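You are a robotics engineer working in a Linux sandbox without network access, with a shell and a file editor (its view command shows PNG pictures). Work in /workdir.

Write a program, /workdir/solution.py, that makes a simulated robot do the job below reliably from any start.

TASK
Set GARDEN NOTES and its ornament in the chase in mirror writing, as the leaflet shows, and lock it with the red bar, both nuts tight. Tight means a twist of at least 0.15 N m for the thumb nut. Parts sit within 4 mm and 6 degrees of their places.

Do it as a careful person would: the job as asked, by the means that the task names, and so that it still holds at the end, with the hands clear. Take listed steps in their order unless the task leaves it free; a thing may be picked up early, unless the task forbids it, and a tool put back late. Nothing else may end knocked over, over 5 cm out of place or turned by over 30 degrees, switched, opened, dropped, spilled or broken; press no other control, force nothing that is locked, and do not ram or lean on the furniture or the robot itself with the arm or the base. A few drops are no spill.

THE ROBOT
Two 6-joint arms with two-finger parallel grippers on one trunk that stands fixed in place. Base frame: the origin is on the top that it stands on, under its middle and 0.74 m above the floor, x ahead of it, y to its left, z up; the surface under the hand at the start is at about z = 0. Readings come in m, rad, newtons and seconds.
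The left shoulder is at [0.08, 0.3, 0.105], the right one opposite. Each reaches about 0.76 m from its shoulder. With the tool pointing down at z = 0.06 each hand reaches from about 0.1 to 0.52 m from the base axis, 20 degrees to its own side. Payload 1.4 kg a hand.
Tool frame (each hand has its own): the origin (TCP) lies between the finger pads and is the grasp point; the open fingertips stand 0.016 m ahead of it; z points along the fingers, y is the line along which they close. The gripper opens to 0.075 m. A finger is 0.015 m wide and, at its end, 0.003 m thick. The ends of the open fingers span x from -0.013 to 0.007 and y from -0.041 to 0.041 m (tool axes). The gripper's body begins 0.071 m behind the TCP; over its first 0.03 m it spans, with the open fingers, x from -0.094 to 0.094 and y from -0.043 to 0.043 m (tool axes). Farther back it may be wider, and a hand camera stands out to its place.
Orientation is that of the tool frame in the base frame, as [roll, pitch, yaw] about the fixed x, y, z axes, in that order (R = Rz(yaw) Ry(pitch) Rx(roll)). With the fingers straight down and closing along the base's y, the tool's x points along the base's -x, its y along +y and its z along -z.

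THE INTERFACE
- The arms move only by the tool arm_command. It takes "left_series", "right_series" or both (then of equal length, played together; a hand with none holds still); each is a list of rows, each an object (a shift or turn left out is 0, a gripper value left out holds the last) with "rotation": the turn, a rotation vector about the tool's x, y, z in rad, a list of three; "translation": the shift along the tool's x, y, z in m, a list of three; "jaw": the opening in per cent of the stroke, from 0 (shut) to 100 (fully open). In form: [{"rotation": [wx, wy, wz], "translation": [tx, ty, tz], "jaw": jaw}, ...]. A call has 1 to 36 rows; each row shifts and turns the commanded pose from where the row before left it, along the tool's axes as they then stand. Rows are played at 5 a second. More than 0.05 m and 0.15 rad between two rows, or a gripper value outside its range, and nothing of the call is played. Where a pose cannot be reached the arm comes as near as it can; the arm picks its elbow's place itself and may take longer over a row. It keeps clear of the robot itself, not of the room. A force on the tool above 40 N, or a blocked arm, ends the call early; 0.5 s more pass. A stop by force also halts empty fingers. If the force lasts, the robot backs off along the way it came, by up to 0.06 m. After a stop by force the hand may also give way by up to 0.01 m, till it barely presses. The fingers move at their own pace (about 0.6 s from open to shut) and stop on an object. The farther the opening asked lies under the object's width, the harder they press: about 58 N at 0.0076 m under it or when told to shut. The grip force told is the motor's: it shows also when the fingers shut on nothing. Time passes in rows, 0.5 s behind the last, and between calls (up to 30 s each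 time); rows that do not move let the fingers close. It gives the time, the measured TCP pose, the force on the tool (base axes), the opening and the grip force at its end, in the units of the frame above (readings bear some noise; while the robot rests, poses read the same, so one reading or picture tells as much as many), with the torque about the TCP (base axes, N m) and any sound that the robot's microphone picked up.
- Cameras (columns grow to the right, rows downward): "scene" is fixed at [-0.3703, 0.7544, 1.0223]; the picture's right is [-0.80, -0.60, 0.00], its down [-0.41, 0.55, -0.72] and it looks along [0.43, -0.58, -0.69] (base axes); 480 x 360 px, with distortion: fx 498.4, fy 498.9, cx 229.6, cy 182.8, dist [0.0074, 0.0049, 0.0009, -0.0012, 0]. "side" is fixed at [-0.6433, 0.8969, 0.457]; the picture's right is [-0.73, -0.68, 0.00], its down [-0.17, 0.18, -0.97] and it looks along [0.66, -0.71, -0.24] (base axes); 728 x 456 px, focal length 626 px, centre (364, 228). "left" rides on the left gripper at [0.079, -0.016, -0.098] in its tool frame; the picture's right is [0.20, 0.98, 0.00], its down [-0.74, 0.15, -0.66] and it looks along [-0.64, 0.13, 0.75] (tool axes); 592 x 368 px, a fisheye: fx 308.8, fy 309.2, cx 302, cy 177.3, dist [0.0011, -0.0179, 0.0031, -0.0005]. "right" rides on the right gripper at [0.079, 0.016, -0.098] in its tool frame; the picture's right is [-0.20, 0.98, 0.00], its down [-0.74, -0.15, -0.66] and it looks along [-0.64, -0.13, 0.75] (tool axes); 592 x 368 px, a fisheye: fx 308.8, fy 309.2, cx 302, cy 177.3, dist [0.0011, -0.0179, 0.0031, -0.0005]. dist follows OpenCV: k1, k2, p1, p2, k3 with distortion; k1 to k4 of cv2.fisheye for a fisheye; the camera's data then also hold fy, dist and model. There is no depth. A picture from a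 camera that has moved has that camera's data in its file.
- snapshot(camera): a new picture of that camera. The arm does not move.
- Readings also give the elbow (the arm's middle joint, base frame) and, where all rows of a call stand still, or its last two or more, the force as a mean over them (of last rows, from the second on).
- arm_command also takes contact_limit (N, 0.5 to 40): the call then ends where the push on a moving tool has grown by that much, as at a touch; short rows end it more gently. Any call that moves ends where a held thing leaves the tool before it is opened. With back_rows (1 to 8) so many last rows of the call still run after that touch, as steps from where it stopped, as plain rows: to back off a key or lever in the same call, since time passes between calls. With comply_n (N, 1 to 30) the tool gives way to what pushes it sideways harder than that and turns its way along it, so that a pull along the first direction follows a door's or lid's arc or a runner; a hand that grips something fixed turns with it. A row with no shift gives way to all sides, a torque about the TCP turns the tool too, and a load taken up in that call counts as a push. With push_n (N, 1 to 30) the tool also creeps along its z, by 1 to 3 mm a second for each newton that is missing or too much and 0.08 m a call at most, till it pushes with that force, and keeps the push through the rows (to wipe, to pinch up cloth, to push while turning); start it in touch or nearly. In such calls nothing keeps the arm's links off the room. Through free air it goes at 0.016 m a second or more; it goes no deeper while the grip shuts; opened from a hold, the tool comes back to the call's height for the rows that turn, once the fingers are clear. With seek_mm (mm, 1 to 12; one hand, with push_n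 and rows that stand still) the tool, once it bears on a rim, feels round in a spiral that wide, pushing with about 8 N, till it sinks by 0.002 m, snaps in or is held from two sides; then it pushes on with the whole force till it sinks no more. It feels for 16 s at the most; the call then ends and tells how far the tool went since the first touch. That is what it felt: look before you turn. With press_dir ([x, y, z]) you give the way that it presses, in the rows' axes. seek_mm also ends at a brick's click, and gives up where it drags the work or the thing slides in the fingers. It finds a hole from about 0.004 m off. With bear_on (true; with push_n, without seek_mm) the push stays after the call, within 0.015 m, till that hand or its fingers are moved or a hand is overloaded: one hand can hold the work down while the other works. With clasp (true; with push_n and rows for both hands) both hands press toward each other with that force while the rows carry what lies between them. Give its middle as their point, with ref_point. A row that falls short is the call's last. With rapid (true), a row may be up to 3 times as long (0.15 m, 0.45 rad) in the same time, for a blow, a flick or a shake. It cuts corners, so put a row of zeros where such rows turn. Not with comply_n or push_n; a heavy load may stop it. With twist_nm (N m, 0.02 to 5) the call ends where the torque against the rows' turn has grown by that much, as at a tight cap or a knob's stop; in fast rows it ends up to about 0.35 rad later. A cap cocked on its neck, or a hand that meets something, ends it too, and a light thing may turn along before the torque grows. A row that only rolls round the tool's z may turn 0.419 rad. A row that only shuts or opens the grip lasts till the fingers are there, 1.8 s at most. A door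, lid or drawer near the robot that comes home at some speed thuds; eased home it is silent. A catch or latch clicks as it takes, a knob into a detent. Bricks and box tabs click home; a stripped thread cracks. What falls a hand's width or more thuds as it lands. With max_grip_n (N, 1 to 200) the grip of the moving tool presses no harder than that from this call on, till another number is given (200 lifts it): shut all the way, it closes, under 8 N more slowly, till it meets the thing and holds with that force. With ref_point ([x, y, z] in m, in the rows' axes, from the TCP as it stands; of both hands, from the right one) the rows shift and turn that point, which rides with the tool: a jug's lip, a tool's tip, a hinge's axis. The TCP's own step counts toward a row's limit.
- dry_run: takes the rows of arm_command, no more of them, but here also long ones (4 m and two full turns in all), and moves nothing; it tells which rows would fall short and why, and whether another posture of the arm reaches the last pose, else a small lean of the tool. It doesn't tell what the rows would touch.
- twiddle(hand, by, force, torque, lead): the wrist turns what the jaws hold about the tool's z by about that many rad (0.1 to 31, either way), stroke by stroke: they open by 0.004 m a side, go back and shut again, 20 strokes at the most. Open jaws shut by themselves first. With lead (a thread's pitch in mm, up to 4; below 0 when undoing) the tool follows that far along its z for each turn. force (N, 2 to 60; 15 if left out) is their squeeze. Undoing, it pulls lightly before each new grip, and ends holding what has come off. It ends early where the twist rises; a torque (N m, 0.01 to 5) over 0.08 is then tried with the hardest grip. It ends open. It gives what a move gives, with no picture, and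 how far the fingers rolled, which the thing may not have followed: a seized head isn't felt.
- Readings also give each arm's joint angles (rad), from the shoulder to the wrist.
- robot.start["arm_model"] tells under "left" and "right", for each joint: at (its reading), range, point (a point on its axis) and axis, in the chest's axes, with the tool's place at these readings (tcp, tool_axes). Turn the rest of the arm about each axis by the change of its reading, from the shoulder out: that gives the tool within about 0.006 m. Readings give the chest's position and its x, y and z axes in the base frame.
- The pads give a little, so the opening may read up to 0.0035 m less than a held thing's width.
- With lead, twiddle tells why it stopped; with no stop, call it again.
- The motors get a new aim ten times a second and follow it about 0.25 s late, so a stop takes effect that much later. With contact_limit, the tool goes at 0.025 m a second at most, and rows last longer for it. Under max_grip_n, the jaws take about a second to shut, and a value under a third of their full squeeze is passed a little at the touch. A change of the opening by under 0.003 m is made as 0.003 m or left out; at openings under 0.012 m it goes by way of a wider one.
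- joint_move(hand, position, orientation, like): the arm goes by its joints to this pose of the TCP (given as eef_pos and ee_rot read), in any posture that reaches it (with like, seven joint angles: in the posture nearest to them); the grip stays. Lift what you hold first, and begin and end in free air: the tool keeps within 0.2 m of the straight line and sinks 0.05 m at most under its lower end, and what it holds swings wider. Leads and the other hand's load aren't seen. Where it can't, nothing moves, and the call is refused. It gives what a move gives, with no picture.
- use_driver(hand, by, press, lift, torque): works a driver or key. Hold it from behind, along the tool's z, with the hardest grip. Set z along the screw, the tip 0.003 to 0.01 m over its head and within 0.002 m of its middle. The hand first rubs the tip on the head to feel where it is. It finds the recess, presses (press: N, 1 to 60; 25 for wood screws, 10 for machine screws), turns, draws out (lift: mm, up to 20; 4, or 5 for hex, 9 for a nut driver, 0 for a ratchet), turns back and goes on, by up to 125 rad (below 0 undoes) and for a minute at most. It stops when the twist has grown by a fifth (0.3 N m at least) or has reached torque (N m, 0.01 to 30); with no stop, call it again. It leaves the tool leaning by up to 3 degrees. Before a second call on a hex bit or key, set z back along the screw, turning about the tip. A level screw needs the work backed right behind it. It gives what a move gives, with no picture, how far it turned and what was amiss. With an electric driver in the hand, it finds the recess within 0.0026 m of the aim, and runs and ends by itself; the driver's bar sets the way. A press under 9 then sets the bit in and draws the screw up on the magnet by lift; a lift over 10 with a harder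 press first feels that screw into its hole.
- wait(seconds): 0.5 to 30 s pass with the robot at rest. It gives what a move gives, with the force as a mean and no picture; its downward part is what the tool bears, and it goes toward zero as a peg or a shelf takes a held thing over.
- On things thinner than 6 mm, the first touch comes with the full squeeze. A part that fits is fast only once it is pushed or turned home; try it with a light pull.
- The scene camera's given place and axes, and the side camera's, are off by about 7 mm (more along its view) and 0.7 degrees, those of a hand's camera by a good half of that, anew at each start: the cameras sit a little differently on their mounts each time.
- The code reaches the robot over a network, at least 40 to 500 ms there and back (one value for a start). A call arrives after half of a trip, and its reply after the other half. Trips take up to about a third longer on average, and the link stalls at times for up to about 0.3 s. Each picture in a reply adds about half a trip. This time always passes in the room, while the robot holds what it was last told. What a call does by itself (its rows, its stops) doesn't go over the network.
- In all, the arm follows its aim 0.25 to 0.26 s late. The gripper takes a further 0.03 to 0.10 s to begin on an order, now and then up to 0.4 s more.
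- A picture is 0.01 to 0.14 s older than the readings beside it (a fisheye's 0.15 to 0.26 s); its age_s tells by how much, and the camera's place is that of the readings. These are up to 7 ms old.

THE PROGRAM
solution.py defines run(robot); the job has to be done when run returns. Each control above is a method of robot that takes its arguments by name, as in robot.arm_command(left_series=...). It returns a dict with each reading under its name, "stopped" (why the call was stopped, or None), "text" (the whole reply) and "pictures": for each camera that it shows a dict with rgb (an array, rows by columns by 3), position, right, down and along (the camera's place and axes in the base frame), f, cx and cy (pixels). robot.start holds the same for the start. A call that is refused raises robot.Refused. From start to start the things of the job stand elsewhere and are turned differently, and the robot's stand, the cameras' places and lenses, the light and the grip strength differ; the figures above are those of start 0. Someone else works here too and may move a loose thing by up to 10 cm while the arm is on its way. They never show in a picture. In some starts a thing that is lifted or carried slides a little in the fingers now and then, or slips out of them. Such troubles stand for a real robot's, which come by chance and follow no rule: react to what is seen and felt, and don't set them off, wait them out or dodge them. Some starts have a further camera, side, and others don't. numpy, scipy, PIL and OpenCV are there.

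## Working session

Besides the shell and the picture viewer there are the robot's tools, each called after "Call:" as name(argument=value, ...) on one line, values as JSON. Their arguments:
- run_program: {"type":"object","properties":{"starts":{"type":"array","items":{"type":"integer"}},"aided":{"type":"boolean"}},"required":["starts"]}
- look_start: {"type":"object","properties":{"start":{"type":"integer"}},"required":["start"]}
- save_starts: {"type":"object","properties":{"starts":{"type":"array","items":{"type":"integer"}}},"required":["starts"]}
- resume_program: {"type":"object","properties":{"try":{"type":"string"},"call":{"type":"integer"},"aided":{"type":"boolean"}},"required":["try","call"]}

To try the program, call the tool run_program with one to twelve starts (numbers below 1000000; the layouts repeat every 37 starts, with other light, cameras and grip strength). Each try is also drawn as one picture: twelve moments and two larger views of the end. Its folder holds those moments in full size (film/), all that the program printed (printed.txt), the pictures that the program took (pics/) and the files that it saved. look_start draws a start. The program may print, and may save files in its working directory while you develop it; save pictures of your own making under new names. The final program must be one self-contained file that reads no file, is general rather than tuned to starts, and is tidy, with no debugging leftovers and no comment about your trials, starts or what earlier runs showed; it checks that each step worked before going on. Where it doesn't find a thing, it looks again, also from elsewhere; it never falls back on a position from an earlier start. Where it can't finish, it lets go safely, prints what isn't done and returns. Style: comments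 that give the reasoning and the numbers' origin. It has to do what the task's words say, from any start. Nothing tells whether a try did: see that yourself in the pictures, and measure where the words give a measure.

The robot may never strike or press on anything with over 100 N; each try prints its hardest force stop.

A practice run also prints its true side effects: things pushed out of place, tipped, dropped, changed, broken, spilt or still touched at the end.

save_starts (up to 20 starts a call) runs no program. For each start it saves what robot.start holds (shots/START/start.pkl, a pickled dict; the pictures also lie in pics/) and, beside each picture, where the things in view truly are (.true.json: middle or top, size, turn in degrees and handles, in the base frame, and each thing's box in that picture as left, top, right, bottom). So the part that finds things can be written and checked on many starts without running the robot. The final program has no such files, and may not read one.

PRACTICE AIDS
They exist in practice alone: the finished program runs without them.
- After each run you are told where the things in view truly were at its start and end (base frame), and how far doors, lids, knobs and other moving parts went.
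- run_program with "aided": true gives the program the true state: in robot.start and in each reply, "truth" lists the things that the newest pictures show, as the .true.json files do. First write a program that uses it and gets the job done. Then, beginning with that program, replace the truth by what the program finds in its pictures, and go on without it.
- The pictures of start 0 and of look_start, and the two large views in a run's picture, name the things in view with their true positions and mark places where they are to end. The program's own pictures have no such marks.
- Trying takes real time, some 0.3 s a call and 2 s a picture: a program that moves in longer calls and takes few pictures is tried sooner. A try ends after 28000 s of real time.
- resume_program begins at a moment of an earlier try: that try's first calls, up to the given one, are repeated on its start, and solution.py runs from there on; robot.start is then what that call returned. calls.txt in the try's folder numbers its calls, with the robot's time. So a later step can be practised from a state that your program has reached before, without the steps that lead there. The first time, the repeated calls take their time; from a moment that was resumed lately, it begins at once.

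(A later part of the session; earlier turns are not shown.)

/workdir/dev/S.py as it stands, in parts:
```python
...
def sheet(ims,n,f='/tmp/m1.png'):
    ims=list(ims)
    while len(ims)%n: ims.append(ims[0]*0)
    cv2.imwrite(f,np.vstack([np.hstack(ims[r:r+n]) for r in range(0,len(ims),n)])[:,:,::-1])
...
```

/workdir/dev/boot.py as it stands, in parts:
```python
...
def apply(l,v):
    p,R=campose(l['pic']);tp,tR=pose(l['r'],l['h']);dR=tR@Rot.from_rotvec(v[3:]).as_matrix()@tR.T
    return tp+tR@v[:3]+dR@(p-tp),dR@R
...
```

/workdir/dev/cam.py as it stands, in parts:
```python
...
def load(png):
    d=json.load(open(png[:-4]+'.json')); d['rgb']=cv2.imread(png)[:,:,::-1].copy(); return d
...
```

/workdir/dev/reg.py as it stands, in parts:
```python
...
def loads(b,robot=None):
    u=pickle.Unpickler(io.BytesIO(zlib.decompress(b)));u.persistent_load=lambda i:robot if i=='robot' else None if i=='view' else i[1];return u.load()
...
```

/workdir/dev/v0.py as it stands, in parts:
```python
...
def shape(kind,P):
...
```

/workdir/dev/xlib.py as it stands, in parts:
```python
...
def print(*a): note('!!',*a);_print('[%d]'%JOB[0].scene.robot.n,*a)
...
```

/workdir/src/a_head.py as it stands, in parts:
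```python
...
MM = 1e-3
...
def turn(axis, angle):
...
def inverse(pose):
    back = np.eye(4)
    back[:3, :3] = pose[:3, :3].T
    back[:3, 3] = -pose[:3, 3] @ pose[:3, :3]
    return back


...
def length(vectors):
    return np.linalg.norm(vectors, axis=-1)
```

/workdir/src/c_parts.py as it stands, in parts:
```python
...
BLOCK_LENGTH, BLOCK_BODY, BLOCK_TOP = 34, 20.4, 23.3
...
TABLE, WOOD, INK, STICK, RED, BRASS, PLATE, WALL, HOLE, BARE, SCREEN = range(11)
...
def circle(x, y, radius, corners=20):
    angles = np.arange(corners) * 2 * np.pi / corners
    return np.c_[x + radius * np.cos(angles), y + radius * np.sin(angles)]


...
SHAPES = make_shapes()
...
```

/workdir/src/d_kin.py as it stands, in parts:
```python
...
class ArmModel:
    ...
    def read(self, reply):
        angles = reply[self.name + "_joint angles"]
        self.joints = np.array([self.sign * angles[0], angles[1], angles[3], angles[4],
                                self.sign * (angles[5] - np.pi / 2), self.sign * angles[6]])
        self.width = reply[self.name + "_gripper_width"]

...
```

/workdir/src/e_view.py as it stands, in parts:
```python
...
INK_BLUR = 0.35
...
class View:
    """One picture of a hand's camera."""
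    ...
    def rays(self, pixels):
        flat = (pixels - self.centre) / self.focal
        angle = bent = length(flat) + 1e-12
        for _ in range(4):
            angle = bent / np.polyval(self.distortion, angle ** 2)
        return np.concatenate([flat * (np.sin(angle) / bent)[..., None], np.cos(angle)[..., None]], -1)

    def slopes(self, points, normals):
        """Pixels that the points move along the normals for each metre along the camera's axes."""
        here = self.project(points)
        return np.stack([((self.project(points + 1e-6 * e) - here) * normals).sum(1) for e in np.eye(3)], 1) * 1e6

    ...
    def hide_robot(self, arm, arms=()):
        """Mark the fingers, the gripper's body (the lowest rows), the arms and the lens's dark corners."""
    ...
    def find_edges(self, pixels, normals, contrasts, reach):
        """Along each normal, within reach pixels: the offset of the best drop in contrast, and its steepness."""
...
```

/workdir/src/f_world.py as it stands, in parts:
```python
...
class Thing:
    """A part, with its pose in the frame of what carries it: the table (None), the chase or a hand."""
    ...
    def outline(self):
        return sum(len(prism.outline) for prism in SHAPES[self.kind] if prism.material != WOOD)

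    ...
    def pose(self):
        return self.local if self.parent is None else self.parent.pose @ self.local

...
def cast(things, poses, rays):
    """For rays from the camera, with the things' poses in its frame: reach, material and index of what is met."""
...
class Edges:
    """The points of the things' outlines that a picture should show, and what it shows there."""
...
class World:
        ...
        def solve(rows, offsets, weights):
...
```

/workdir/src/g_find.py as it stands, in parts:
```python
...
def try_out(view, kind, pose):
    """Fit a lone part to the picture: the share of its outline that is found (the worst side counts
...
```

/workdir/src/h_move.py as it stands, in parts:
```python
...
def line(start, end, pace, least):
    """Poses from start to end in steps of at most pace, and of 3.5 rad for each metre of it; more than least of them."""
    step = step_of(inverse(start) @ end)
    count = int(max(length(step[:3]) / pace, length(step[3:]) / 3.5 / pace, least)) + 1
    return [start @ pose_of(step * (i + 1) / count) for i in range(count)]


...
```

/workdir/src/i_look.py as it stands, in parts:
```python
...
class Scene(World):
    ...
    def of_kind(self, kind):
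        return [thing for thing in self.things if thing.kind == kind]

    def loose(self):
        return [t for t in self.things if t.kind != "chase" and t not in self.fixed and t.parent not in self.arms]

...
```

```bash
cd /workdir && sed -n 1,90p src/g_find.py && sed -n 1,125p src/c_parts.py | grep -n "class Prism" -A70
```

```text
# ---------------------------------------------------------------- finding

def stencils(kind, cell, count, size):
    """Top views of a part at count turns, size mm wide, with cell mm to a pixel."""
    shade = {INK: 1, STICK: 1, RED: 1, PLATE: 0.6, WALL: -1, HOLE: kind == "nut"}
    cells, found = int(size / cell) // 2 * 2 + 1, []
    for angle in np.arange(count) * PERIOD[kind] / count:
        image = np.zeros((cells * 4, cells * 4), np.float32)
        for prism in SHAPES[kind]:
            loops = [loop @ turn(Z, angle)[:2, :2].T * 4 / cell + cells * 2 - 0.5 for loop in prism.loops]
            cv2.fillPoly(image, [np.int32(loop * 8) for loop in loops], float(shade.get(prism.material, 0)), shift=3)
        image = cv2.GaussianBlur(cv2.resize(image, (cells, cells), interpolation=cv2.INTER_AREA), (0, 0), 0.6)
        # Long parts are cut out with a margin of 12 mm, so that their neighbours don't count.
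        x, y, wide, high = cv2.boundingRect(np.uint8(np.abs(image) > 0.3))
        x, y = (max(0, min(a, cells - a - b) - int(12 / cell)) for a, b in ((x, wide), (y, high)))
        found.append((kind, angle, image[y:cells - y, x:cells - x]))
    return found


def woodiness(r, g, b):
    """A block's wood measures 0.15 to 0.25, the table and the ink less than 0.1."""
    return (r - b) / (r + b + 6)


def inkiness(r, g, b):
    """Wood and table are yellow, ink is not, even where it shines. Only what lies near wood counts."""
    yellow, window = r - 0.7 * b, np.ones((13, 13), np.uint8)
    around = cv2.morphologyEx(yellow, cv2.MORPH_CLOSE, window)
    wood = cv2.blur(woodiness(r, g, b), (2, 2)) > 0.1
    return (around - yellow) / (np.abs(around) + 12) * cv2.dilate(np.uint8(wood), window, iterations=2)


def redness(r, g, b):
    return (r - g) / (r + g + 6)


def dimness(image):
    around = cv2.morphologyEx(image, cv2.MORPH_CLOSE, np.ones((11, 11), np.uint8))
    return (around - image) / (around + 12)


def hollowness(r, g, b):
    """Brass loses its colour where it shines, so a nut is found by its dark hole."""
    return dimness(g)


def coolness(r, g, b):
    return np.clip(-woodiness(r, g, b) / 0.12, 0, 1) * np.clip(2 * g / np.median(g) - 1.5, -0.6, 0.5)


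# For each family: height and cell (mm) of the top view, the measure, its range on the part, the least correlation,
# the least share in view, and the stencils.
FAMILIES = [
    (22, 1.5, inkiness, (0.2, 1), 0.75, 0.97, [s for k in WIDTH for s in stencils(k, 1.5, round(PERIOD[k] / DEG / 10), 44)]),
    (6, 2.5, redness, (0.06, 0.21), 0.65, 0.7, stencils("stick", 2.5, 45, 185)),
    (5, 2.5, redness, (0.23, 1), 0.65, 0.75, stencils("bar", 2.5, 45, 185)),
    (NUT_TOP, 1, hollowness, (0.25, 1), 0.75, 0.97, stencils("nut", 1, 1, 17)),
    (10, 4, coolness, (0.1, 1), 0.7, 0.6, stencils("chase", 4, 60, 280)),
]


def top_view(view, height, cell, reach=0.3):
    """The picture laid on a level plane round the camera: colours, where they count, and the first cell's place."""
    eye = view.camera[:3, 3]
    steps = np.arange(-reach, reach, cell)
    points = np.stack([*np.meshgrid(steps + eye[X], steps + eye[Y]), np.full((len(steps),) * 2, height)], -1)
    pixels, good = view.shows(points, view.camera)
    x, y, wide, high = cv2.boundingRect(np.uint8(good))
    window = slice(y, y + max(high, 1)), slice(x, x + max(wide, 1))
    return View.pick(view.rgb, pixels[window]), good[window], points[y, x]


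def try_out(view, kind, pose):
    """Fit a lone part to the picture: the share of its outline that is found (the worst side counts
    half), and its pose. A long part or a tumbled block may have one side hidden."""
    thing, spread = Thing(kind, inverse(view.camera) @ pose), np.array([0.005, 0.005, 0.01, 0.04, 0.04, 0.15])
    total = np.zeros(6)
    for reach in (8, 5, 3, 2, 2):
        edges = Edges(view, [thing], [thing.local], reach)
        slopes = edges.slopes @ thing.local[:3, :3]
        rows = np.c_[slopes, np.cross(apply(inverse(thing.local), edges.points), slopes)] * edges.weights[:, None]
        step = np.linalg.solve(rows.T @ rows + np.diag(spread ** -2),
                               rows.T @ (edges.offsets * edges.weights) - total / spread ** 2)
        thing.nudge(step)
        total += step
    support, sides = edges.support(0)
    needed = 3 if kind in LONG or kind in TUMBLED else 4
    return (support + min(sides.values())) / 2 if len(sides) >= needed else 0.0, view.camera @ thing.local


43:class Prism:
44-    """An upright solid of one material, given in mm, with a point every so often along its outline."""
45-
46-    def __init__(self, loops, foot, top, material, spacing):
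47-        self.loops, self.material = loops, material
48-        starts = np.vstack(loops)
49-        sides = np.vstack([np.roll(loop, -1, 0) for loop in loops]) - starts
50-        self.low, self.high = np.r_[starts.min(0), foot] * MM, np.r_[starts.max(0), top] * MM
51-        self.plan = None
52-        if len(starts) > 4:
53-            self.plan = np.zeros(np.ceil(np.ptp(starts, axis=0) * 5)[::-1].astype(int) + 2, np.uint8)
54-            cv2.fillPoly(self.plan, [np.int32((loop - starts.min(0)) * 80) for loop in loops], 1, shift=4)
55-        counts = np.ceil(length(sides) / spacing).astype(int)
56-        self.side = np.repeat(np.arange(len(starts)), counts)
57-        self.share = np.concatenate([(np.arange(n) + 0.5) / n for n in counts])
58-        self.outline = (starts[self.side] + sides[self.side] * self.share[:, None]) * MM
59-        self.tangent = (sides / length(sides)[:, None])[self.side]
60-        self.quarter = np.rint(np.arctan2(*self.tangent.T) / (np.pi / 2)) % 4
61-
62-    def silhouette(self, eye):
63-        """Outline points, tangents and quarters: at the foot where the side faces the eye, else at the top.
64-
65-        The plate's side mirrors the table, so its foot does not show."""
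66-        facing = ((eye[:2] - self.outline) * self.tangent[:, ::-1]) @ [1, -1] > 0
67-        height = np.where(facing, self.low[Z], self.high[Z])
68-        k = ~facing if self.material == PLATE else slice(None)
69-        return np.c_[self.outline, height][k], np.c_[self.tangent, 0 * height][k], self.quarter[k]
70-
71-    def hit(self, eye, rays):
72-        """How far each ray runs till it meets the prism."""
73-        a, b = (self.low - eye) / rays, (self.high - eye) / rays
74-        enter, leave = np.minimum(a, b).max(1), np.maximum(a, b).min(1)
75-        reach = np.where((0 < enter) & (enter < leave), enter, np.inf)
76-        k = np.flatnonzero(reach < np.inf)
77-        if self.plan is not None and len(k):
78-            steps = np.linspace(enter[k], leave[k], 7).T
79-            cells = np.rint((eye[:2] + steps[..., None] * rays[k, None, :2] - self.low[:2]) * 5000).astype(int)
80-            reach[k] = np.where(self.plan[cells[..., 1], cells[..., 0]], steps, np.inf).min(1)
81-        return reach
82-
83-
84-def make_shapes():
85-    shapes = {}
86-    for kind, width in WIDTH.items():
87-        loops = [np.array([p.split(",") for p in loop.split()], float) for loop in GLYPHS[kind].split("|")]
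88-        body = rectangle(-width / 2, width / 2, -BLOCK_LENGTH / 2, BLOCK_LENGTH / 2)
89-        shapes[kind] = [Prism([body], 0, BLOCK_BODY, WOOD, 3), Prism(loops, BLOCK_BODY, BLOCK_TOP, INK, 1.5)]
90-    for kind, (_, (long, deep, high)) in TUMBLED.items():
91-        shapes[kind] = [Prism([rectangle(-long / 2, long / 2, -deep / 2, deep / 2)], 0, high, BARE, 2),
92-                        Prism([rectangle(-long / 2, long / 2, -deep / 2 - 3, -deep / 2)], 0, high - 1, SCREEN, 40)]
93-    half = STICK_LENGTH / 2
94-    shapes["stick"] = [Prism([rectangle(-half, half, -STICK_WIDTH / 2, STICK_WIDTH / 2)], 0, STICK_TOP, STICK, 3)]
95-    shapes["bar"] = [Prism([rectangle(-half, half, -BAR_WIDTH / 2, BAR_WIDTH / 2)], 0, BAR_TOP, RED, 3)]
96-    shapes["bar"] += [Prism([circle(x, 0, BAR_HOLE, 12)], BAR_TOP, BAR_TOP + 0.01, HOLE, 3) for x in (-STUD_X, STUD_X)]
97-    shapes["nut"] = [Prism([circle(0, 0, NUT_RADIUS, 28)], NUT_BOSS, NUT_TOP, BRASS, 3),
98-                     Prism([circle(0, 0, NUT_HOLE, 12)], NUT_TOP, NUT_TOP + 0.01, HOLE, 3)]
99-    walls = [(-CHASE_X, -SIDE, WALL_END, CHASE_Y), (SIDE, CHASE_X, WALL_END, CHASE_Y), (-SIDE, SIDE, HEAD, CHASE_Y)]
100-    shapes["chase"] = [Prism([rectangle(-CHASE_X, CHASE_X, -CHASE_Y, CHASE_Y)], 0, FLOOR, PLATE, 4)]
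101-    shapes["chase"] += [Prism([circle(x, STUD_Y, STUD_RADIUS, 4)], FLOOR, STUD_TOP, SCREEN, 6) for x in (-STUD_X, STUD_X)]
102-    shapes["chase"] += [Prism([rectangle(*wall)], FLOOR, WALL_TOP, WALL, 4) for wall in walls]
103-    return shapes
104-
105-
106-SHAPES = make_shapes()
107-LONG, ROUNDED = {"stick", "bar", "chase"}, ["D", "G", "O"]
108-# The turn after which a part is the same again.
109-PERIOD = {kind: np.pi if kind in ("N", "O", "stick", "bar") else 2 * np.pi for kind in SHAPES}
110-PERIOD["nut"] = DEG
111-
112-
113-def upright(kind):
```

```bash
cd /workdir && cat > /tmp/t.py <<'EOF'
exec(open('/workdir/dev/S.py').read())
Thing.end_fit=0.0
from multiprocessing import Pool
def one(run):
    seq=[]
    f=open(f'/workdir/runs/{run}/looks.pkl','rb')
    while True:
        try: r=pickle.load(f)
        except (EOFError,pickle.UnpicklingError): break
        b=loads(r['before'],None);a=loads(r['after'],None)
        sb,sa=b.of_kind('S'),a.of_kind('S')
        if len(sa)!=1: continue
        sa=sa[0]
        if len(sb)==1 and length((sb[0].pose-sa.pose)[:3,3])<0.02:
            if sb[0].pose[:3,0]@sa.pose[:3,0]<0:
                for s in seq: s['pose']=s['pose']@turn(Z,np.pi)
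        else: seq=[]
        if sa in a.loose() and sa.confirmed:
            arm=a.arms[r['h']=='left']
            pic=dict(r['pic']);jpg=pic['rgb'];pic['rgb']=cv2.imdecode(jpg,1)
            v=View(pic);v.hide_robot(arm,a.arms);v.camera=arm.pose@arm.mount
            pic['rgb']=jpg
            seq.append(dict(run=run,n=r['n'],pic=pic,hidden=cv2.imencode('.png',np.uint8(v.hidden))[1],camera=v.camera,blur=INK_BLUR-arm.errors[arm.BLUR],cast=np.median(arm.casts or [np.ones(3)],0),pose=sa.pose,tag='c' if sa.parent is not None else 'h' if arm.held else '',dist=length((sa.pose-v.camera)[:3,3])))
    return seq
runs=[os.path.basename(p) for p in sorted(glob.glob('/workdir/runs/03[3-8]_start*')) if os.path.exists(p+'/looks.pkl')]
print(len(runs))
with Pool(2) as p: res=sum(p.map(one,runs),[])
pickle.dump(res,open('/tmp/sdata.pkl','wb'))
print(len(res),np.histogram([s['dist'] for s in res],[0,.13,.15,.17,.2,.25,.3,.4,1])[0])
EOF
time python /tmp/t.py; ls -la /tmp/sdata.pkl; sed -n 1,150p src/e_view.py | grep -n "def find_edges" -A32
```

```text
36
684 [  0   6  33  80  60 103 298 104]
-rw-r--r-- 1 agent agent 212057880 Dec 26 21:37 /tmp/sdata.pkl
103:    def find_edges(self, pixels, normals, contrasts, reach):
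104-        """Along each normal, within reach pixels: the offset of the best drop in contrast, and its steepness."""
105-        blur = max(0.6, reach / 8)
106-        if blur not in self.blurred:
107-            self.blurred[blur] = cv2.GaussianBlur(self.rgb, (0, 0), blur)
108-        step = max(0.5, reach / 12)
109-        offsets = np.arange(-reach - 2 * step, reach + 2.01 * step, step)
110-        colours = self.pick(self.blurred[blur], pixels[:, None] + normals[:, None] * offsets[:, None])
111-        profile = (colours * contrasts[:, None]).sum(-1) / (colours.mean((1, 2))[:, None] + 10)
112-        drop = (profile[:, :-2] - profile[:, 2:]) / (2 * step) * max(1, blur)
113-        before, peak, after, offsets = drop[:, :-2], drop[:, 1:-1], drop[:, 2:], offsets[2:-2]
114-        steep = np.where((peak >= before) & (peak >= after), peak, 0)
115-        best = np.arange(len(pixels)), (steep * np.exp(-0.5 * (offsets / reach) ** 2)).argmax(1)
116-        fine = 0.5 * (before - after)[best] / np.minimum((before - 2 * peak + after)[best], -1e-9)
117-        return offsets[best[1]] + step * np.clip(fine, -0.5, 0.5), steep[best]
118-
119-
120-def edge_weights(offsets, steepness, reach):
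121-    """Faint edges count less (a clear one drops by 0.12 a pixel), and so do those far from the model."""
122-    return np.clip(steepness / 0.12, 0, 1) / np.hypot(1, offsets / max(reach / 3, 0.7)) / max(1, reach / 2)
123-
124-
125-def fit_mount(arm, views):
126-    """Correct the camera's place on the hand from the outline of the open fingers."""
127-    corners = finger_corners(STROKE)[:, :-1]
128-    starts = np.vstack([corners[:, :-1].reshape(-1, 3), corners[:, 0].reshape(-1, 3)])
129-    ends = np.vstack([corners[:, 1:].reshape(-1, 3), np.roll(corners[:, 0], 1, 1).reshape(-1, 3)])
130-    counts = np.ceil(length(ends - starts) / 0.0015).astype(int)
131-    points = np.vstack([a + np.outer(np.arange(n) + 0.5, b - a) / n for a, b, n in zip(starts, ends, counts) if n])
132-    tangents = np.repeat(ends - starts, counts, 0)
133-    spread, total = np.r_[[0.0035] * 3, [0.005] * 3], np.zeros(6)
134-    for reach in (24, 24, 16, 12, 8, 5, 3, 2, 2):
135-        seen = apply(inverse(arm.mount), points)
real	0m20.611s
user	0m34.625s
sys	0m3.683s
```

```bash
cd /workdir && cat > /tmp/t2.py <<'EOF'
exec(open('/workdir/dev/S.py').read())
from multiprocessing import Pool
data=pickle.load(open('/tmp/sdata.pkl','rb'))
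def view_s(s):
    pic=dict(s['pic']);pic['rgb']=cv2.imdecode(pic['rgb'],1)
    v=View(pic);v.hidden=cv2.imdecode(s['hidden'],0);v.camera=s['camera'];v.ink_blur=s['blur'];v.rgb/=s['cast'].astype(np.float32)
    return v
def one(i):
    s=data[i];v=view_s(s);out=[]
    for a in (0,np.pi):
        local=inverse(v.camera)@try_out(v,'S',s['pose']@turn(Z,a))[1]
        e=Edges(v,[Thing('S',local)],[local],3);k=e.inky
        out.append(dict(local=local,off=e.offsets[k],st=e.steepness[k],p=apply(inverse(local),e.points[k]),sl=e.slopes[k]@local[:3,:3],n=e.normals[k],px=e.pixels[k]))
    return dict(run=s['run'],n=s['n'],tag=s['tag'],dist=s['dist'],h=out)
if __name__=='__main__':
    with Pool(2) as p: res=p.map(one,range(len(data)))
    pickle.dump(res,open('/tmp/sfit.pkl','wb'))
EOF
time python /tmp/t2.py
cat > /tmp/t3.py <<'EOF'
exec(open('/workdir/dev/S.py').read())
res=pickle.load(open('/tmp/sfit.pkl','rb'))
P=SHAPES['S'][1];im=np.full((900,1500,3),255,np.uint8);K=25
def q(p,ox): return np.int32(np.c_[ox+p[:,0]*K,450-p[:,1]*K])
for loop in P.loops:
    cv2.polylines(im,[q(loop,350)],True,(0,0,0),2);cv2.polylines(im,[q(-loop,350)],True,(255,0,0),1)
    cv2.polylines(im,[q(loop,1050)],True,(0,0,0),1)
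from collections import defaultdict
acc=defaultdict(list)
for r in res:
    if r['dist']>.2: continue
    h=r['h'][0];o=h['off']-np.median(h['off'])
    for p,oo,sl in zip(h['p'],o,h['sl']):
        i=np.argmin(length(P.outline-p[:2]));acc[i,p[2]>(BLOCK_TOP-1)*MM].append(oo/length(sl[:2])*1e3)
for (i,top),v in acc.items():
    n=P.tangent[i][::-1]*[1,-1];p=P.outline[i]*1e3+P.tangent[i]*.2*(1 if top else -1)
    m=np.median(v);sd=1.48*np.median(np.abs(v-m))
    a=q(np.array([p,p+n*m*5]),1050);cv2.line(im,tuple(a[0]),tuple(a[1]),(0,160,0) if top else (255,0,0),2)
    cv2.circle(im,tuple(a[1]),int(sd*K*2),(0,160,0) if top else (255,0,0),1)
sheet([im],1)
EOF
python /tmp/t3.py
```

```text
real	0m12.033s
user	0m20.043s
sys	0m2.521s
```

View /tmp/m1.png

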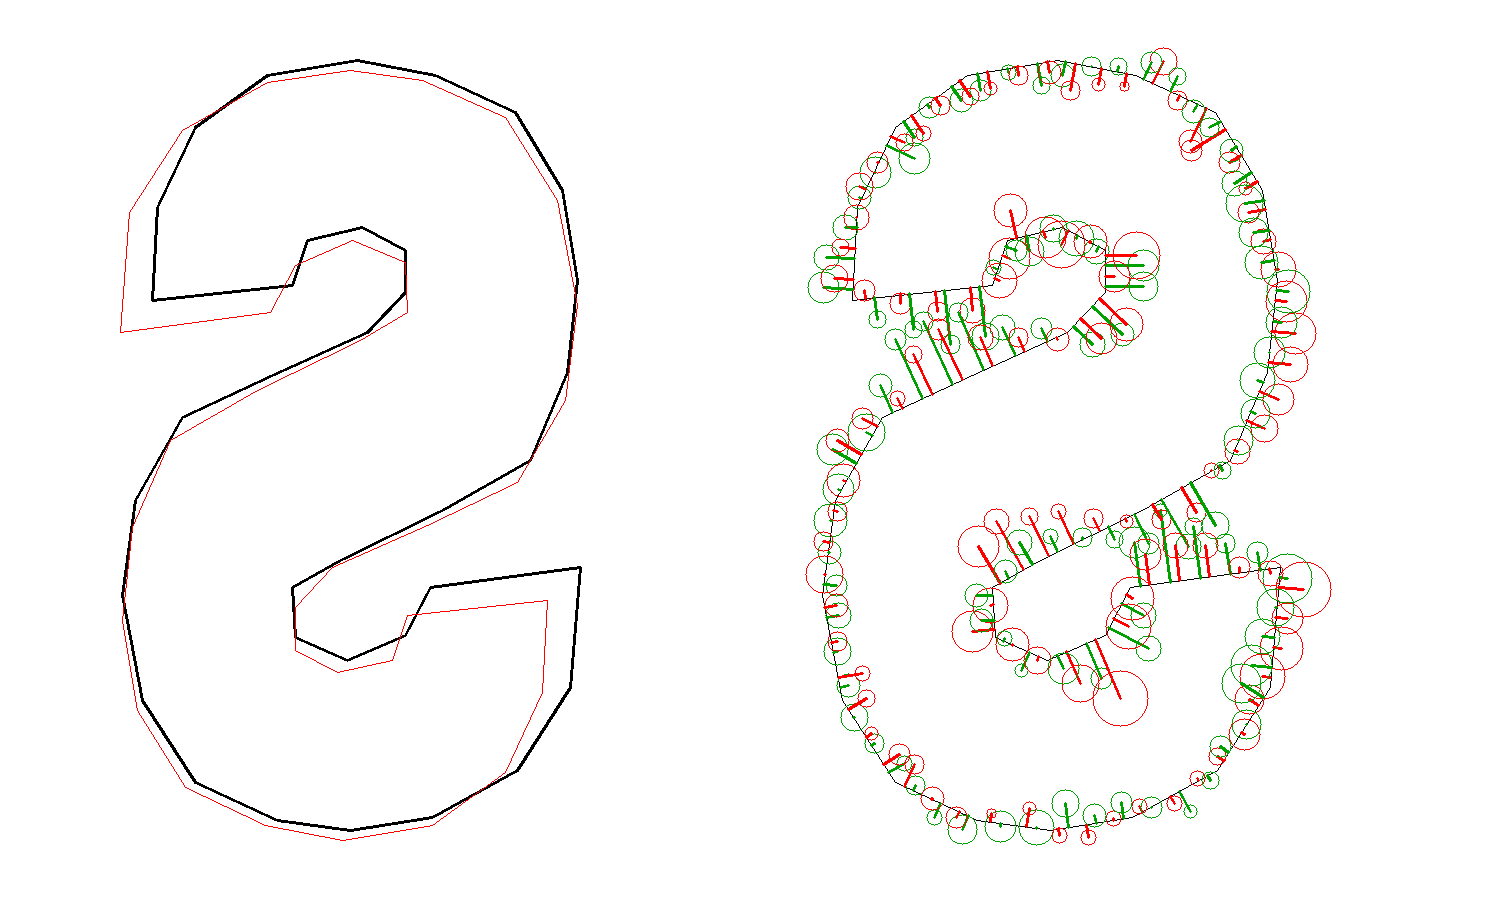

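```bash
cd /workdir && cat > /tmp/t3.py <<'EOF'
exec(open('/workdir/dev/S.py').read())
res=pickle.load(open('/tmp/sfit.pkl','rb'))
P=SHAPES['S'][1]
hull=cv2.convexHull(np.float32(P.loops[0]))
depth=np.array([cv2.pointPolygonTest(hull,tuple(map(float,p*1e3)),True) for p in P.outline])
for r in res:
    for h in r['h']:
        h['i']=np.array([np.argmin(length(P.outline-p[:2])) for p in h['p']],int)
def stat(h,outer=False,nuis='',sc=0.4,wt=False,minn=30):
    k=np.ones(len(h['off']),bool)
    if len(k)<=30: return np.nan
    if outer: k&=depth[h['i']]<outer
    o,p,sl=h['off'][k],h['p'][k],h['sl'][k]
    if len(o)<20: return np.nan
    w0=np.clip(h['st'][k]/0.12,0,1) if wt else np.ones(len(o))
    if nuis=='': r=o-np.median(o)
    else:
        cols=[np.ones(len(o))]
        if 'p' in nuis: cols+=[sl[:,0]*1e-3,sl[:,1]*1e-3,np.cross(p,sl)[:,2]*.1]
        if 's' in nuis: cols+=[sl[:,0]*p[:,0]*.1,sl[:,1]*p[:,1]*.1]
        if 'k' in nuis: cols+=[(sl[:,0]*p[:,1]+sl[:,1]*p[:,0])*.1]
        if 'f' in nuis: cols+=[p[:,2]<(BLOCK_TOP-1)*MM]
        if 'c' in nuis: cols+=[depth[h['i']][k]>0.5]
        A=np.array(cols,float).T;r=o-np.median(o)
        for _ in range(5):
            w=w0/np.hypot(1,r/sc)
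            c=np.linalg.solve((A*w[:,None]).T@(A*w[:,None])+1e-3*np.eye(A.shape[1]),(A*w[:,None]).T@(o*w));r=o-A@c
    return np.average(np.log1p((r/sc)**2),weights=w0+1e-9)
def ev(name,f,power=2):
    v=np.array([f(r['h'][1])-f(r['h'][0]) for r in res]);d=np.array([r['dist'] for r in res]);run=np.array([r['run'] for r in res]);c=np.array([r['tag']=='c' for r in res])
    ok=np.isfinite(v);s=''
    for m in (ok&(d<.22)&~c,ok&c,ok&(d>=.22)): s+=' | n%3d d\'%.2f err%.3f'%(m.sum(),v[m].mean()/v[m].std(),np.mean(v[m]<0))
    sums=np.array([np.sum((v/d**power)[ok&(run==q)&~c]) for q in np.unique(run)]);sums2=np.array([np.sum((v/d**power)[ok&(run==q)]) for q in np.unique(run)])
    print('%-22s'%name,s,'| worst',np.round(np.sort(sums/np.median(sums))[:3],2),np.round(np.sort(sums2/np.median(sums2))[:3],2))
if __name__=='__main__':
  ev('now',stat)
  for outer in (False,0.5):
    for nu in ('','p','ps','pf','psf','pc','pcf','pskcf'):
        if outer and 'c' in nu: continue
        ev(f'{outer} {nu}',lambda h:stat(h,outer,nu))
EOF
python /tmp/t3.py
```

```text
now                     | n103 d'1.59 err0.087 | n 37 d'1.12 err0.189 | n479 d'0.99 err0.154 | worst [0.3 0.3 0.5] [-0.1  0.2  0.5]
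False                   | n103 d'1.59 err0.087 | n 37 d'1.12 err0.189 | n479 d'0.99 err0.154 | worst [0.3 0.3 0.5] [-0.1  0.2  0.5]
False p                 | n103 d'1.57 err0.097 | n 37 d'1.11 err0.189 | n479 d'1.03 err0.148 | worst [0.3 0.3 0.5] [-0.1  0.2  0.5]
False ps                | n103 d'1.54 err0.087 | n 37 d'1.11 err0.162 | n479 d'1.03 err0.148 | worst [0.2 0.3 0.5] [-0.1  0.1  0.4]
False pf                | n103 d'1.57 err0.097 | n 37 d'1.05 err0.216 | n479 d'0.99 err0.150 | worst [0.3 0.3 0.5] [-0.1  0.2  0.5]
False psf               | n103 d'1.55 err0.078 | n 37 d'1.08 err0.135 | n479 d'1.01 err0.144 | worst [0.2 0.5 0.5] [0.1 0.2 0.5]
False pc                | n103 d'1.60 err0.097 | n 37 d'1.10 err0.189 | n479 d'0.97 err0.165 | worst [0.3 0.4 0.5] [-0.1  0.2  0.4]
False pcf               | n103 d'1.61 err0.087 | n 37 d'1.07 err0.189 | n479 d'0.94 err0.165 | worst [0.3 0.4 0.5] [0.1 0.2 0.4]
False pskcf             | n103 d'1.52 err0.087 | n 37 d'0.93 err0.162 | n479 d'0.99 err0.161 | worst [0.2 0.5 0.5] [-0.   0.2  0.5]
0.5                     | n103 d'1.30 err0.117 | n 37 d'0.95 err0.216 | n479 d'0.85 err0.192 | worst [0.2 0.3 0.4] [0.1 0.2 0.2]
0.5 p                   | n103 d'1.16 err0.126 | n 37 d'0.71 err0.243 | n479 d'0.77 err0.221 | worst [0.  0.3 0.3] [-0.1 -0.1  0.2]
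0.5 ps                  | n103 d'1.10 err0.136 | n 37 d'0.72 err0.216 | n479 d'0.82 err0.209 | worst [-0.1  0.3  0.3] [-0.2  0.1  0.1]
0.5 pf                  | n103 d'1.15 err0.126 | n 37 d'0.73 err0.270 | n479 d'0.73 err0.236 | worst [-0.   0.1  0.3] [-0.1 -0.1  0.1]
0.5 psf                 | n103 d'1.14 err0.146 | n 37 d'0.73 err0.216 | n479 d'0.79 err0.209 | worst [-0.1  0.2  0.3] [-0.2  0.1  0.2]
```

```bash
cd /workdir && cat > /tmp/t4.py <<'EOF'
__name__='x'
exec(open('/tmp/t3.py').read())
exec(open('/tmp/t2.py').read().split("def one")[0].split("from multiprocessing import Pool")[1])
v=np.array([stat(r['h'][1])-stat(r['h'][0]) for r in res])
bad=[i for i in np.argsort(v) if res[i]['dist']<.22 and v[i]<0][:12]
ims=[]
for i in bad:
    r=res[i];vw=view_s(data[i]);c=r['h'][0]['px'].mean(0);K=5;R=42
    M=np.array([[K,0,-K*(c[0]-R)],[0,K,-K*(c[1]-R)]],float)
    im=cv2.warpAffine(np.uint8(np.clip(255*(vw.rgb/255)**.7,0,255)),M,(2*R*K,2*R*K),flags=cv2.INTER_CUBIC)
    for h,col in zip(r['h'],((0,255,0),(255,0,0))):
        for p in h['px']: cv2.circle(im,tuple(np.int32((M@np.r_[p,1])*4)),5,col,-1,shift=2)
    cv2.putText(im,'%s %d %s %.2f d%.2f'%(r['run'][:3]+r['run'][-3:],r['n'],r['tag'],v[i],r['dist']),(4,14),0,.5,(255,255,0),1,cv2.LINE_AA);ims.append(im)
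sheet(ims,4)
EOF
python /tmp/t4.py
```

```text
(no output)
```

View /tmp/m1.png

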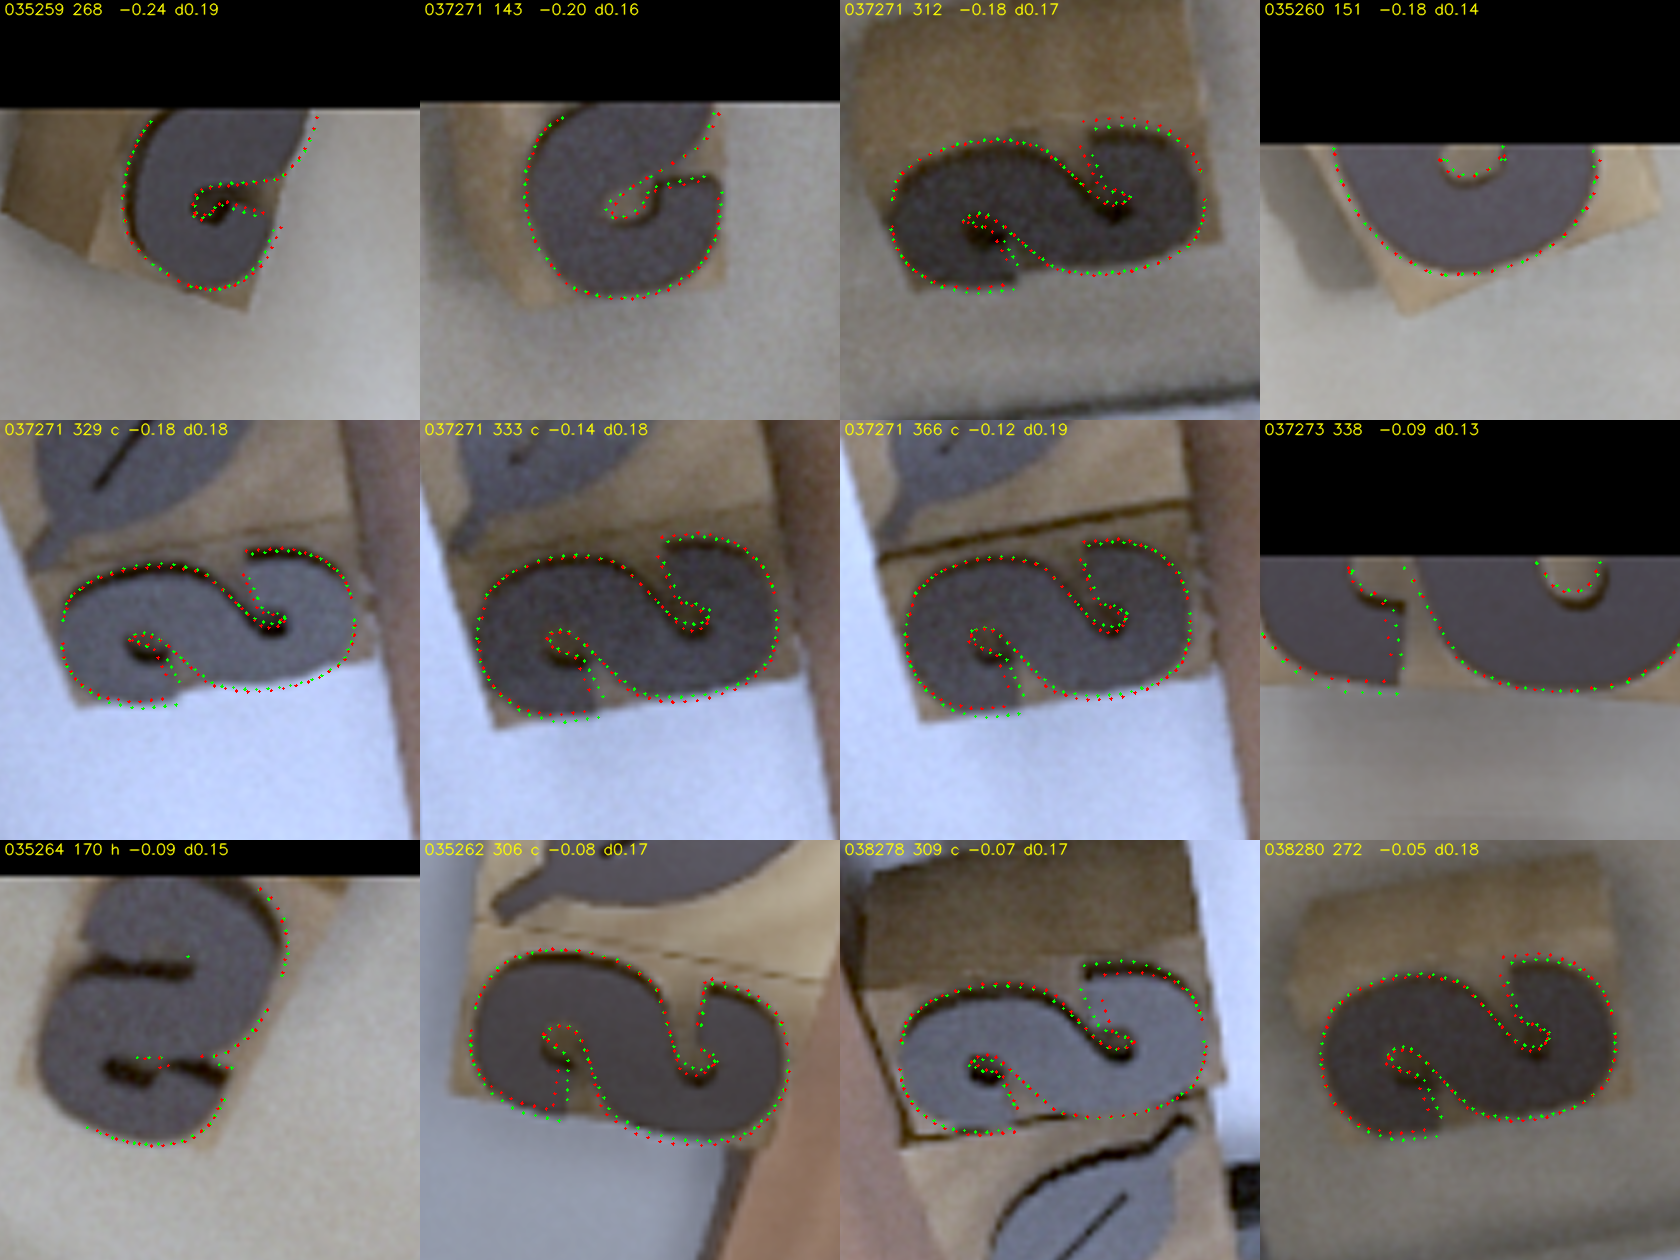

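```bash
cd /workdir && grep -n "CONTRAST" -B3 -A12 src/c_parts.py src/e_view.py src/a_head.py | sed -n 1,50p | cut -c1-170; cat > /tmp/t2b.py <<'EOF'
exec(open('/tmp/t2.py').read().split("def one")[0])
def one(i):
    s=data[i];v=view_s(s);out=[]
    for a in (0,np.pi):
        local=inverse(v.camera)@try_out(v,'S',s['pose']@turn(Z,a))[1]
        t=Thing('S',local)
        e=Edges(v,[t],[local],3);k=e.inky
        m=cast([t],[local],v.rays(e.pixels[k]+1.5*e.normals[k]))[1] if k.any() else np.zeros(0)
        o2,s2=v.find_edges(e.pixels[k],e.normals[k],np.tile([-1/3.,-1/3.,-1/3.],(k.sum(),1)),3) if k.any() else (m,m)
        out.append(dict(local=local,off=e.offsets[k],st=e.steepness[k],p=apply(inverse(local),e.points[k]),sl=e.slopes[k]@local[:3,:3],n=e.normals[k],px=e.pixels[k],m=m,o2=o2,s2=s2))
    return dict(run=s['run'],n=s['n'],tag=s['tag'],dist=s['dist'],h=out)
if __name__=='__main__':
    with Pool(2) as p: res=p.map(one,range(len(data)))
    pickle.dump(res,open('/tmp/sfit.pkl','wb'))
EOF
python /tmp/t2b.py; cat > /tmp/t5.py <<'EOF'
__name__='x'
exec(open('/tmp/t3.py').read())
N=len(P.outline);print(N,np.percentile([len(r['h'][0]['off']) for r in res],[5,10,20,30,50,90]))
print('bias table-wood px',np.percentile([np.median(h['off'][h['m']==TABLE])-np.median(h['off'][h['m']!=TABLE]) for r in res for h in r['h'][:1] if (h['m']==TABLE).sum()>8 and (h['m']!=TABLE).sum()>8],[5,25,50,75,95]))
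def st2(h,share,group,sc=.4,key='off',wt=False):
    o=h[key].copy()
    if len(o)<max(31,share*N): return np.nan
    g=h['m']==TABLE
    if group=='drop': o=o[~g];o-=np.median(o)
    elif group and g.sum()>=5:
        o[g]-=np.median(o[g]);o[~g]-=np.median(o[~g])
    else: o-=np.median(o)
    return np.log1p((o/sc)**2).mean()
for share in (0,.6,.75):
  for group in (False,True,'drop'):
    ev(f'{share} {group}',lambda h:st2(h,share,group))
for sc in (.25,.7,1.2): ev(f'sc {sc}',lambda h:st2(h,.7,True,sc))
ev('lum',lambda h:st2(h,.7,True,.4,'o2'))
EOF
python /tmp/t5.py
```

```text
src/c_parts.py-19-# Pictures are balanced so that the table is grey. For each pair of materials (inside an outline, outside it),
src/c_parts.py-20-# the mix of R, G, B that is higher inside. Mixes of colour, not of brightness, are blind to shadows and gloss.
src/c_parts.py-21-YELLOWER, BRIGHTER, REDDER = np.array([3, 0, -2.1]), np.array([0.5, 0.5, 0.5]), np.array([1, -1.8, 0.3])
src/c_parts.py:22:CONTRAST = np.zeros((11, 11, 3))
src/c_parts.py:23:CONTRAST[(INK, PLATE, WALL), TABLE] = CONTRAST[INK, (WOOD, STICK)] = -YELLOWER
src/c_parts.py:24:CONTRAST[np.ix_((WOOD, BARE, STICK, BRASS), (PLATE, WALL))] = YELLOWER
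src/c_parts.py:25:CONTRAST[BARE, TABLE] = 2, 0, -2
src/c_parts.py:26:CONTRAST[np.ix_((INK, WALL), (PLATE,))] = -BRIGHTER
src/c_parts.py:27:CONTRAST[STICK, TABLE] = 3.3, -3.7, 0
src/c_parts.py:28:CONTRAST[RED, (TABLE, PLATE)] = REDDER
src/c_parts.py:29:CONTRAST[BRASS, TABLE] = 0.5, 0.8, -1.8
src/c_parts.py:30:CONTRAST[BRASS, RED] = 0, 1.8, -1.5
src/c_parts.py:31:CONTRAST[HOLE, (RED, BRASS)] = -1.5, 0, 0
src/c_parts.py-32-
src/c_parts.py-33-
src/c_parts.py-34-def rectangle(x0, x1, y0, y1):
src/c_parts.py-35-    return np.array([(x1, y1), (x0, y1), (x0, y0), (x1, y0)], float)
src/c_parts.py-36-
src/c_parts.py-37-
src/c_parts.py-38-def circle(x, y, radius, corners=20):
src/c_parts.py-39-    angles = np.arange(corners) * 2 * np.pi / corners
src/c_parts.py-40-    return np.c_[x + radius * np.cos(angles), y + radius * np.sin(angles)]
src/c_parts.py-41-
src/c_parts.py-42-
src/c_parts.py-43-class Prism:
102 [ 21.1  33.   56.   61.9  73.  101. ]
bias table-wood px [-0.5 -0.2 -0.1  0.   0.2]
0 False                 | n103 d'1.59 err0.087 | n 37 d'1.12 err0.189 | n479 d'0.99 err0.154 | worst [0.3 0.3 0.5] [-0.1  0.2  0.5]
0 True                  | n103 d'1.57 err0.087 | n 37 d'1.20 err0.162 | n479 d'0.97 err0.134 | worst [0.2 0.3 0.5] [-0.1  0.2  0.5]
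0 drop                  | n103 d'1.54 err0.068 | n 37 d'1.53 err0.108 | n479 d'0.83 err0.167 | worst [0.2 0.3 0.4] [0.2 0.3 0.3]
0.6 False               | n 93 d'2.18 err0.032 | n 37 d'1.12 err0.189 | n342 d'1.15 err0.114 | worst [0.3 0.4 0.5] [0.1 0.2 0.3]
0.6 True                | n 93 d'2.14 err0.032 | n 37 d'1.20 err0.162 | n342 d'1.16 err0.094 | worst [0.3 0.4 0.5] [0.1 0.2 0.5]
0.6 drop                | n 93 d'2.03 err0.022 | n 37 d'1.53 err0.108 | n342 d'0.91 err0.117 | worst [0.1 0.2 0.4] [0.2 0.2 0.4]
0.75 False              | n 85 d'2.12 err0.035 | n 37 d'1.12 err0.189 | n190 d'1.28 err0.084 | worst [0.3 0.3 0.5] [-0.   0.2  0.3]
0.75 True               | n 85 d'2.07 err0.035 | n 37 d'1.20 err0.162 | n190 d'1.29 err0.074 | worst [0.3 0.4 0.5] [0.  0.2 0.3]
0.75 drop               | n 85 d'2.03 err0.024 | n 37 d'1.53 err0.108 | n190 d'0.84 err0.089 | worst [0.2 0.3 0.4] [0.2 0.3 0.3]
sc 0.25                 | n 86 d'1.99 err0.023 | n 37 d'1.19 err0.162 | n222 d'1.34 err0.086 | worst [0.3 0.4 0.5] [0.  0.2 0.5]
sc 0.7                  | n 86 d'2.16 err0.035 | n 37 d'1.18 err0.189 | n222 d'1.14 err0.099 | worst [0.2 0.4 0.4] [0.  0.1 0.3]
sc 1.2                  | n 86 d'2.15 err0.023 | n 37 d'1.12 err0.162 | n222 d'1.00 err0.122 | worst [0.2 0.3 0.4] [-0.   0.1  0.3]
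lum                     | n 86 d'2.47 err0.023 | n 37 d'2.36 err0.000 | n222 d'1.81 err0.054 | worst [0.2 0.3 0.3] [0.2 0.3 0.3]
```

```bash
cd /workdir && cat > /tmp/t6.py <<'EOF'
exec(open('/tmp/t5.py').read().split("for share in")[0])
def lum(h): return dict(h,off=h['o2'],st=h['s2'])
for share in (0,.5,.6,.7):
    ev(f'lum {share}',lambda h:st2(h,share,False,.4,'o2'))
ev('lum grp',lambda h:st2(h,.6,True,.4,'o2'))
ev('lum drop',lambda h:st2(h,.6,'drop',.4,'o2'))
for sc in (.25,.6,1): ev(f'lum sc{sc}',lambda h:st2(h,.6,False,sc,'o2'))
for nu in('p','ps','pf','pc'): ev('lum '+nu,lambda h:stat(lum(h),False,nu) if len(h['off'])>.6*N else np.nan)
ev('both',lambda h:st2(h,.6,False,.4,'o2')+st2(h,.6,False,.4))
for pw in (1,3): ev(f'both pw{pw}',lambda h:st2(h,.6,False,.4,'o2')+st2(h,.6,False,.4),pw)
for pw in (0,1,3): ev(f'lum pw{pw}',lambda h:st2(h,.6,False,.4,'o2'),pw)
EOF
python /tmp/t6.py | tail -n +3
```

```text
lum 0                   | n103 d'1.67 err0.068 | n 37 d'2.30 err0.000 | n479 d'0.95 err0.129 | worst [-0.3  0.3  0.3] [-0.2  0.3  0.4]
lum 0.5                 | n 98 d'1.97 err0.041 | n 37 d'2.30 err0.000 | n425 d'1.14 err0.089 | worst [-0.3  0.3  0.4] [-0.2  0.4  0.4]
lum 0.6                 | n 93 d'2.13 err0.032 | n 37 d'2.30 err0.000 | n342 d'1.16 err0.079 | worst [-0.3  0.4  0.4] [-0.1  0.4  0.4]
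lum 0.7                 | n 86 d'2.18 err0.035 | n 37 d'2.30 err0.000 | n222 d'1.28 err0.045 | worst [-0.3  0.3  0.3] [-0.2  0.2  0.4]
lum grp                 | n 93 d'2.37 err0.032 | n 37 d'2.36 err0.000 | n342 d'1.56 err0.061 | worst [0.2 0.4 0.4] [0.2 0.4 0.5]
lum drop                | n 93 d'1.90 err0.054 | n 37 d'1.67 err0.027 | n342 d'1.14 err0.108 | worst [-0.1  0.3  0.4] [-0.   0.2  0.4]
lum sc0.25              | n 93 d'2.02 err0.043 | n 37 d'2.13 err0.000 | n342 d'1.11 err0.079 | worst [-0.3  0.3  0.4] [-0.2  0.4  0.4]
lum sc0.6               | n 93 d'2.19 err0.022 | n 37 d'2.42 err0.000 | n342 d'1.18 err0.082 | worst [-0.2  0.4  0.4] [-0.1  0.3  0.4]
lum sc1                 | n 93 d'2.16 err0.022 | n 37 d'2.42 err0.000 | n342 d'1.16 err0.088 | worst [-0.1  0.4  0.4] [-0.   0.3  0.4]
lum p                   | n 93 d'2.94 err0.011 | n 37 d'2.91 err0.000 | n342 d'1.85 err0.035 | worst [0.3 0.3 0.4] [0.2 0.4 0.4]
lum ps                  | n 93 d'2.94 err0.011 | n 37 d'2.98 err0.000 | n342 d'1.83 err0.038 | worst [0.3 0.4 0.4] [0.4 0.4 0.5]
lum pf                  | n 93 d'2.78 err0.011 | n 37 d'2.87 err0.000 | n342 d'1.82 err0.035 | worst [0.2 0.3 0.3] [0.2 0.4 0.4]
lum pc                  | n 93 d'3.11 err0.011 | n 37 d'3.37 err0.000 | n342 d'1.89 err0.038 | worst [0.4 0.4 0.4] [0.4 0.5 0.5]
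both                    | n 93 d'2.99 err0.000 | n 37 d'2.38 err0.027 | n342 d'1.34 err0.064 | worst [0.2 0.3 0.5] [0.2 0.3 0.5]
both pw1                | n 93 d'2.99 err0.000 | n 37 d'2.38 err0.027 | n342 d'1.34 err0.064 | worst [-0.1  0.4  0.4] [-0.   0.4  0.6]
both pw3                | n 93 d'2.99 err0.000 | n 37 d'2.38 err0.027 | n342 d'1.34 err0.064 | worst [0.3 0.3 0.4] [0.3 0.3 0.4]
lum pw0                 | n 93 d'2.13 err0.032 | n 37 d'2.30 err0.000 | n342 d'1.16 err0.079 | worst [-0.9  0.2  0.4] [-0.8  0.3  0.5]
lum pw1                 | n 93 d'2.13 err0.032 | n 37 d'2.30 err0.000 | n342 d'1.16 err0.079 | worst [-0.6  0.4  0.5] [-0.4  0.4  0.5]
lum pw3                 | n 93 d'2.13 err0.032 | n 37 d'2.30 err0.000 | n342 d'1.16 err0.079 | worst [-0.1  0.3  0.4] [-0.   0.3  0.4]
```

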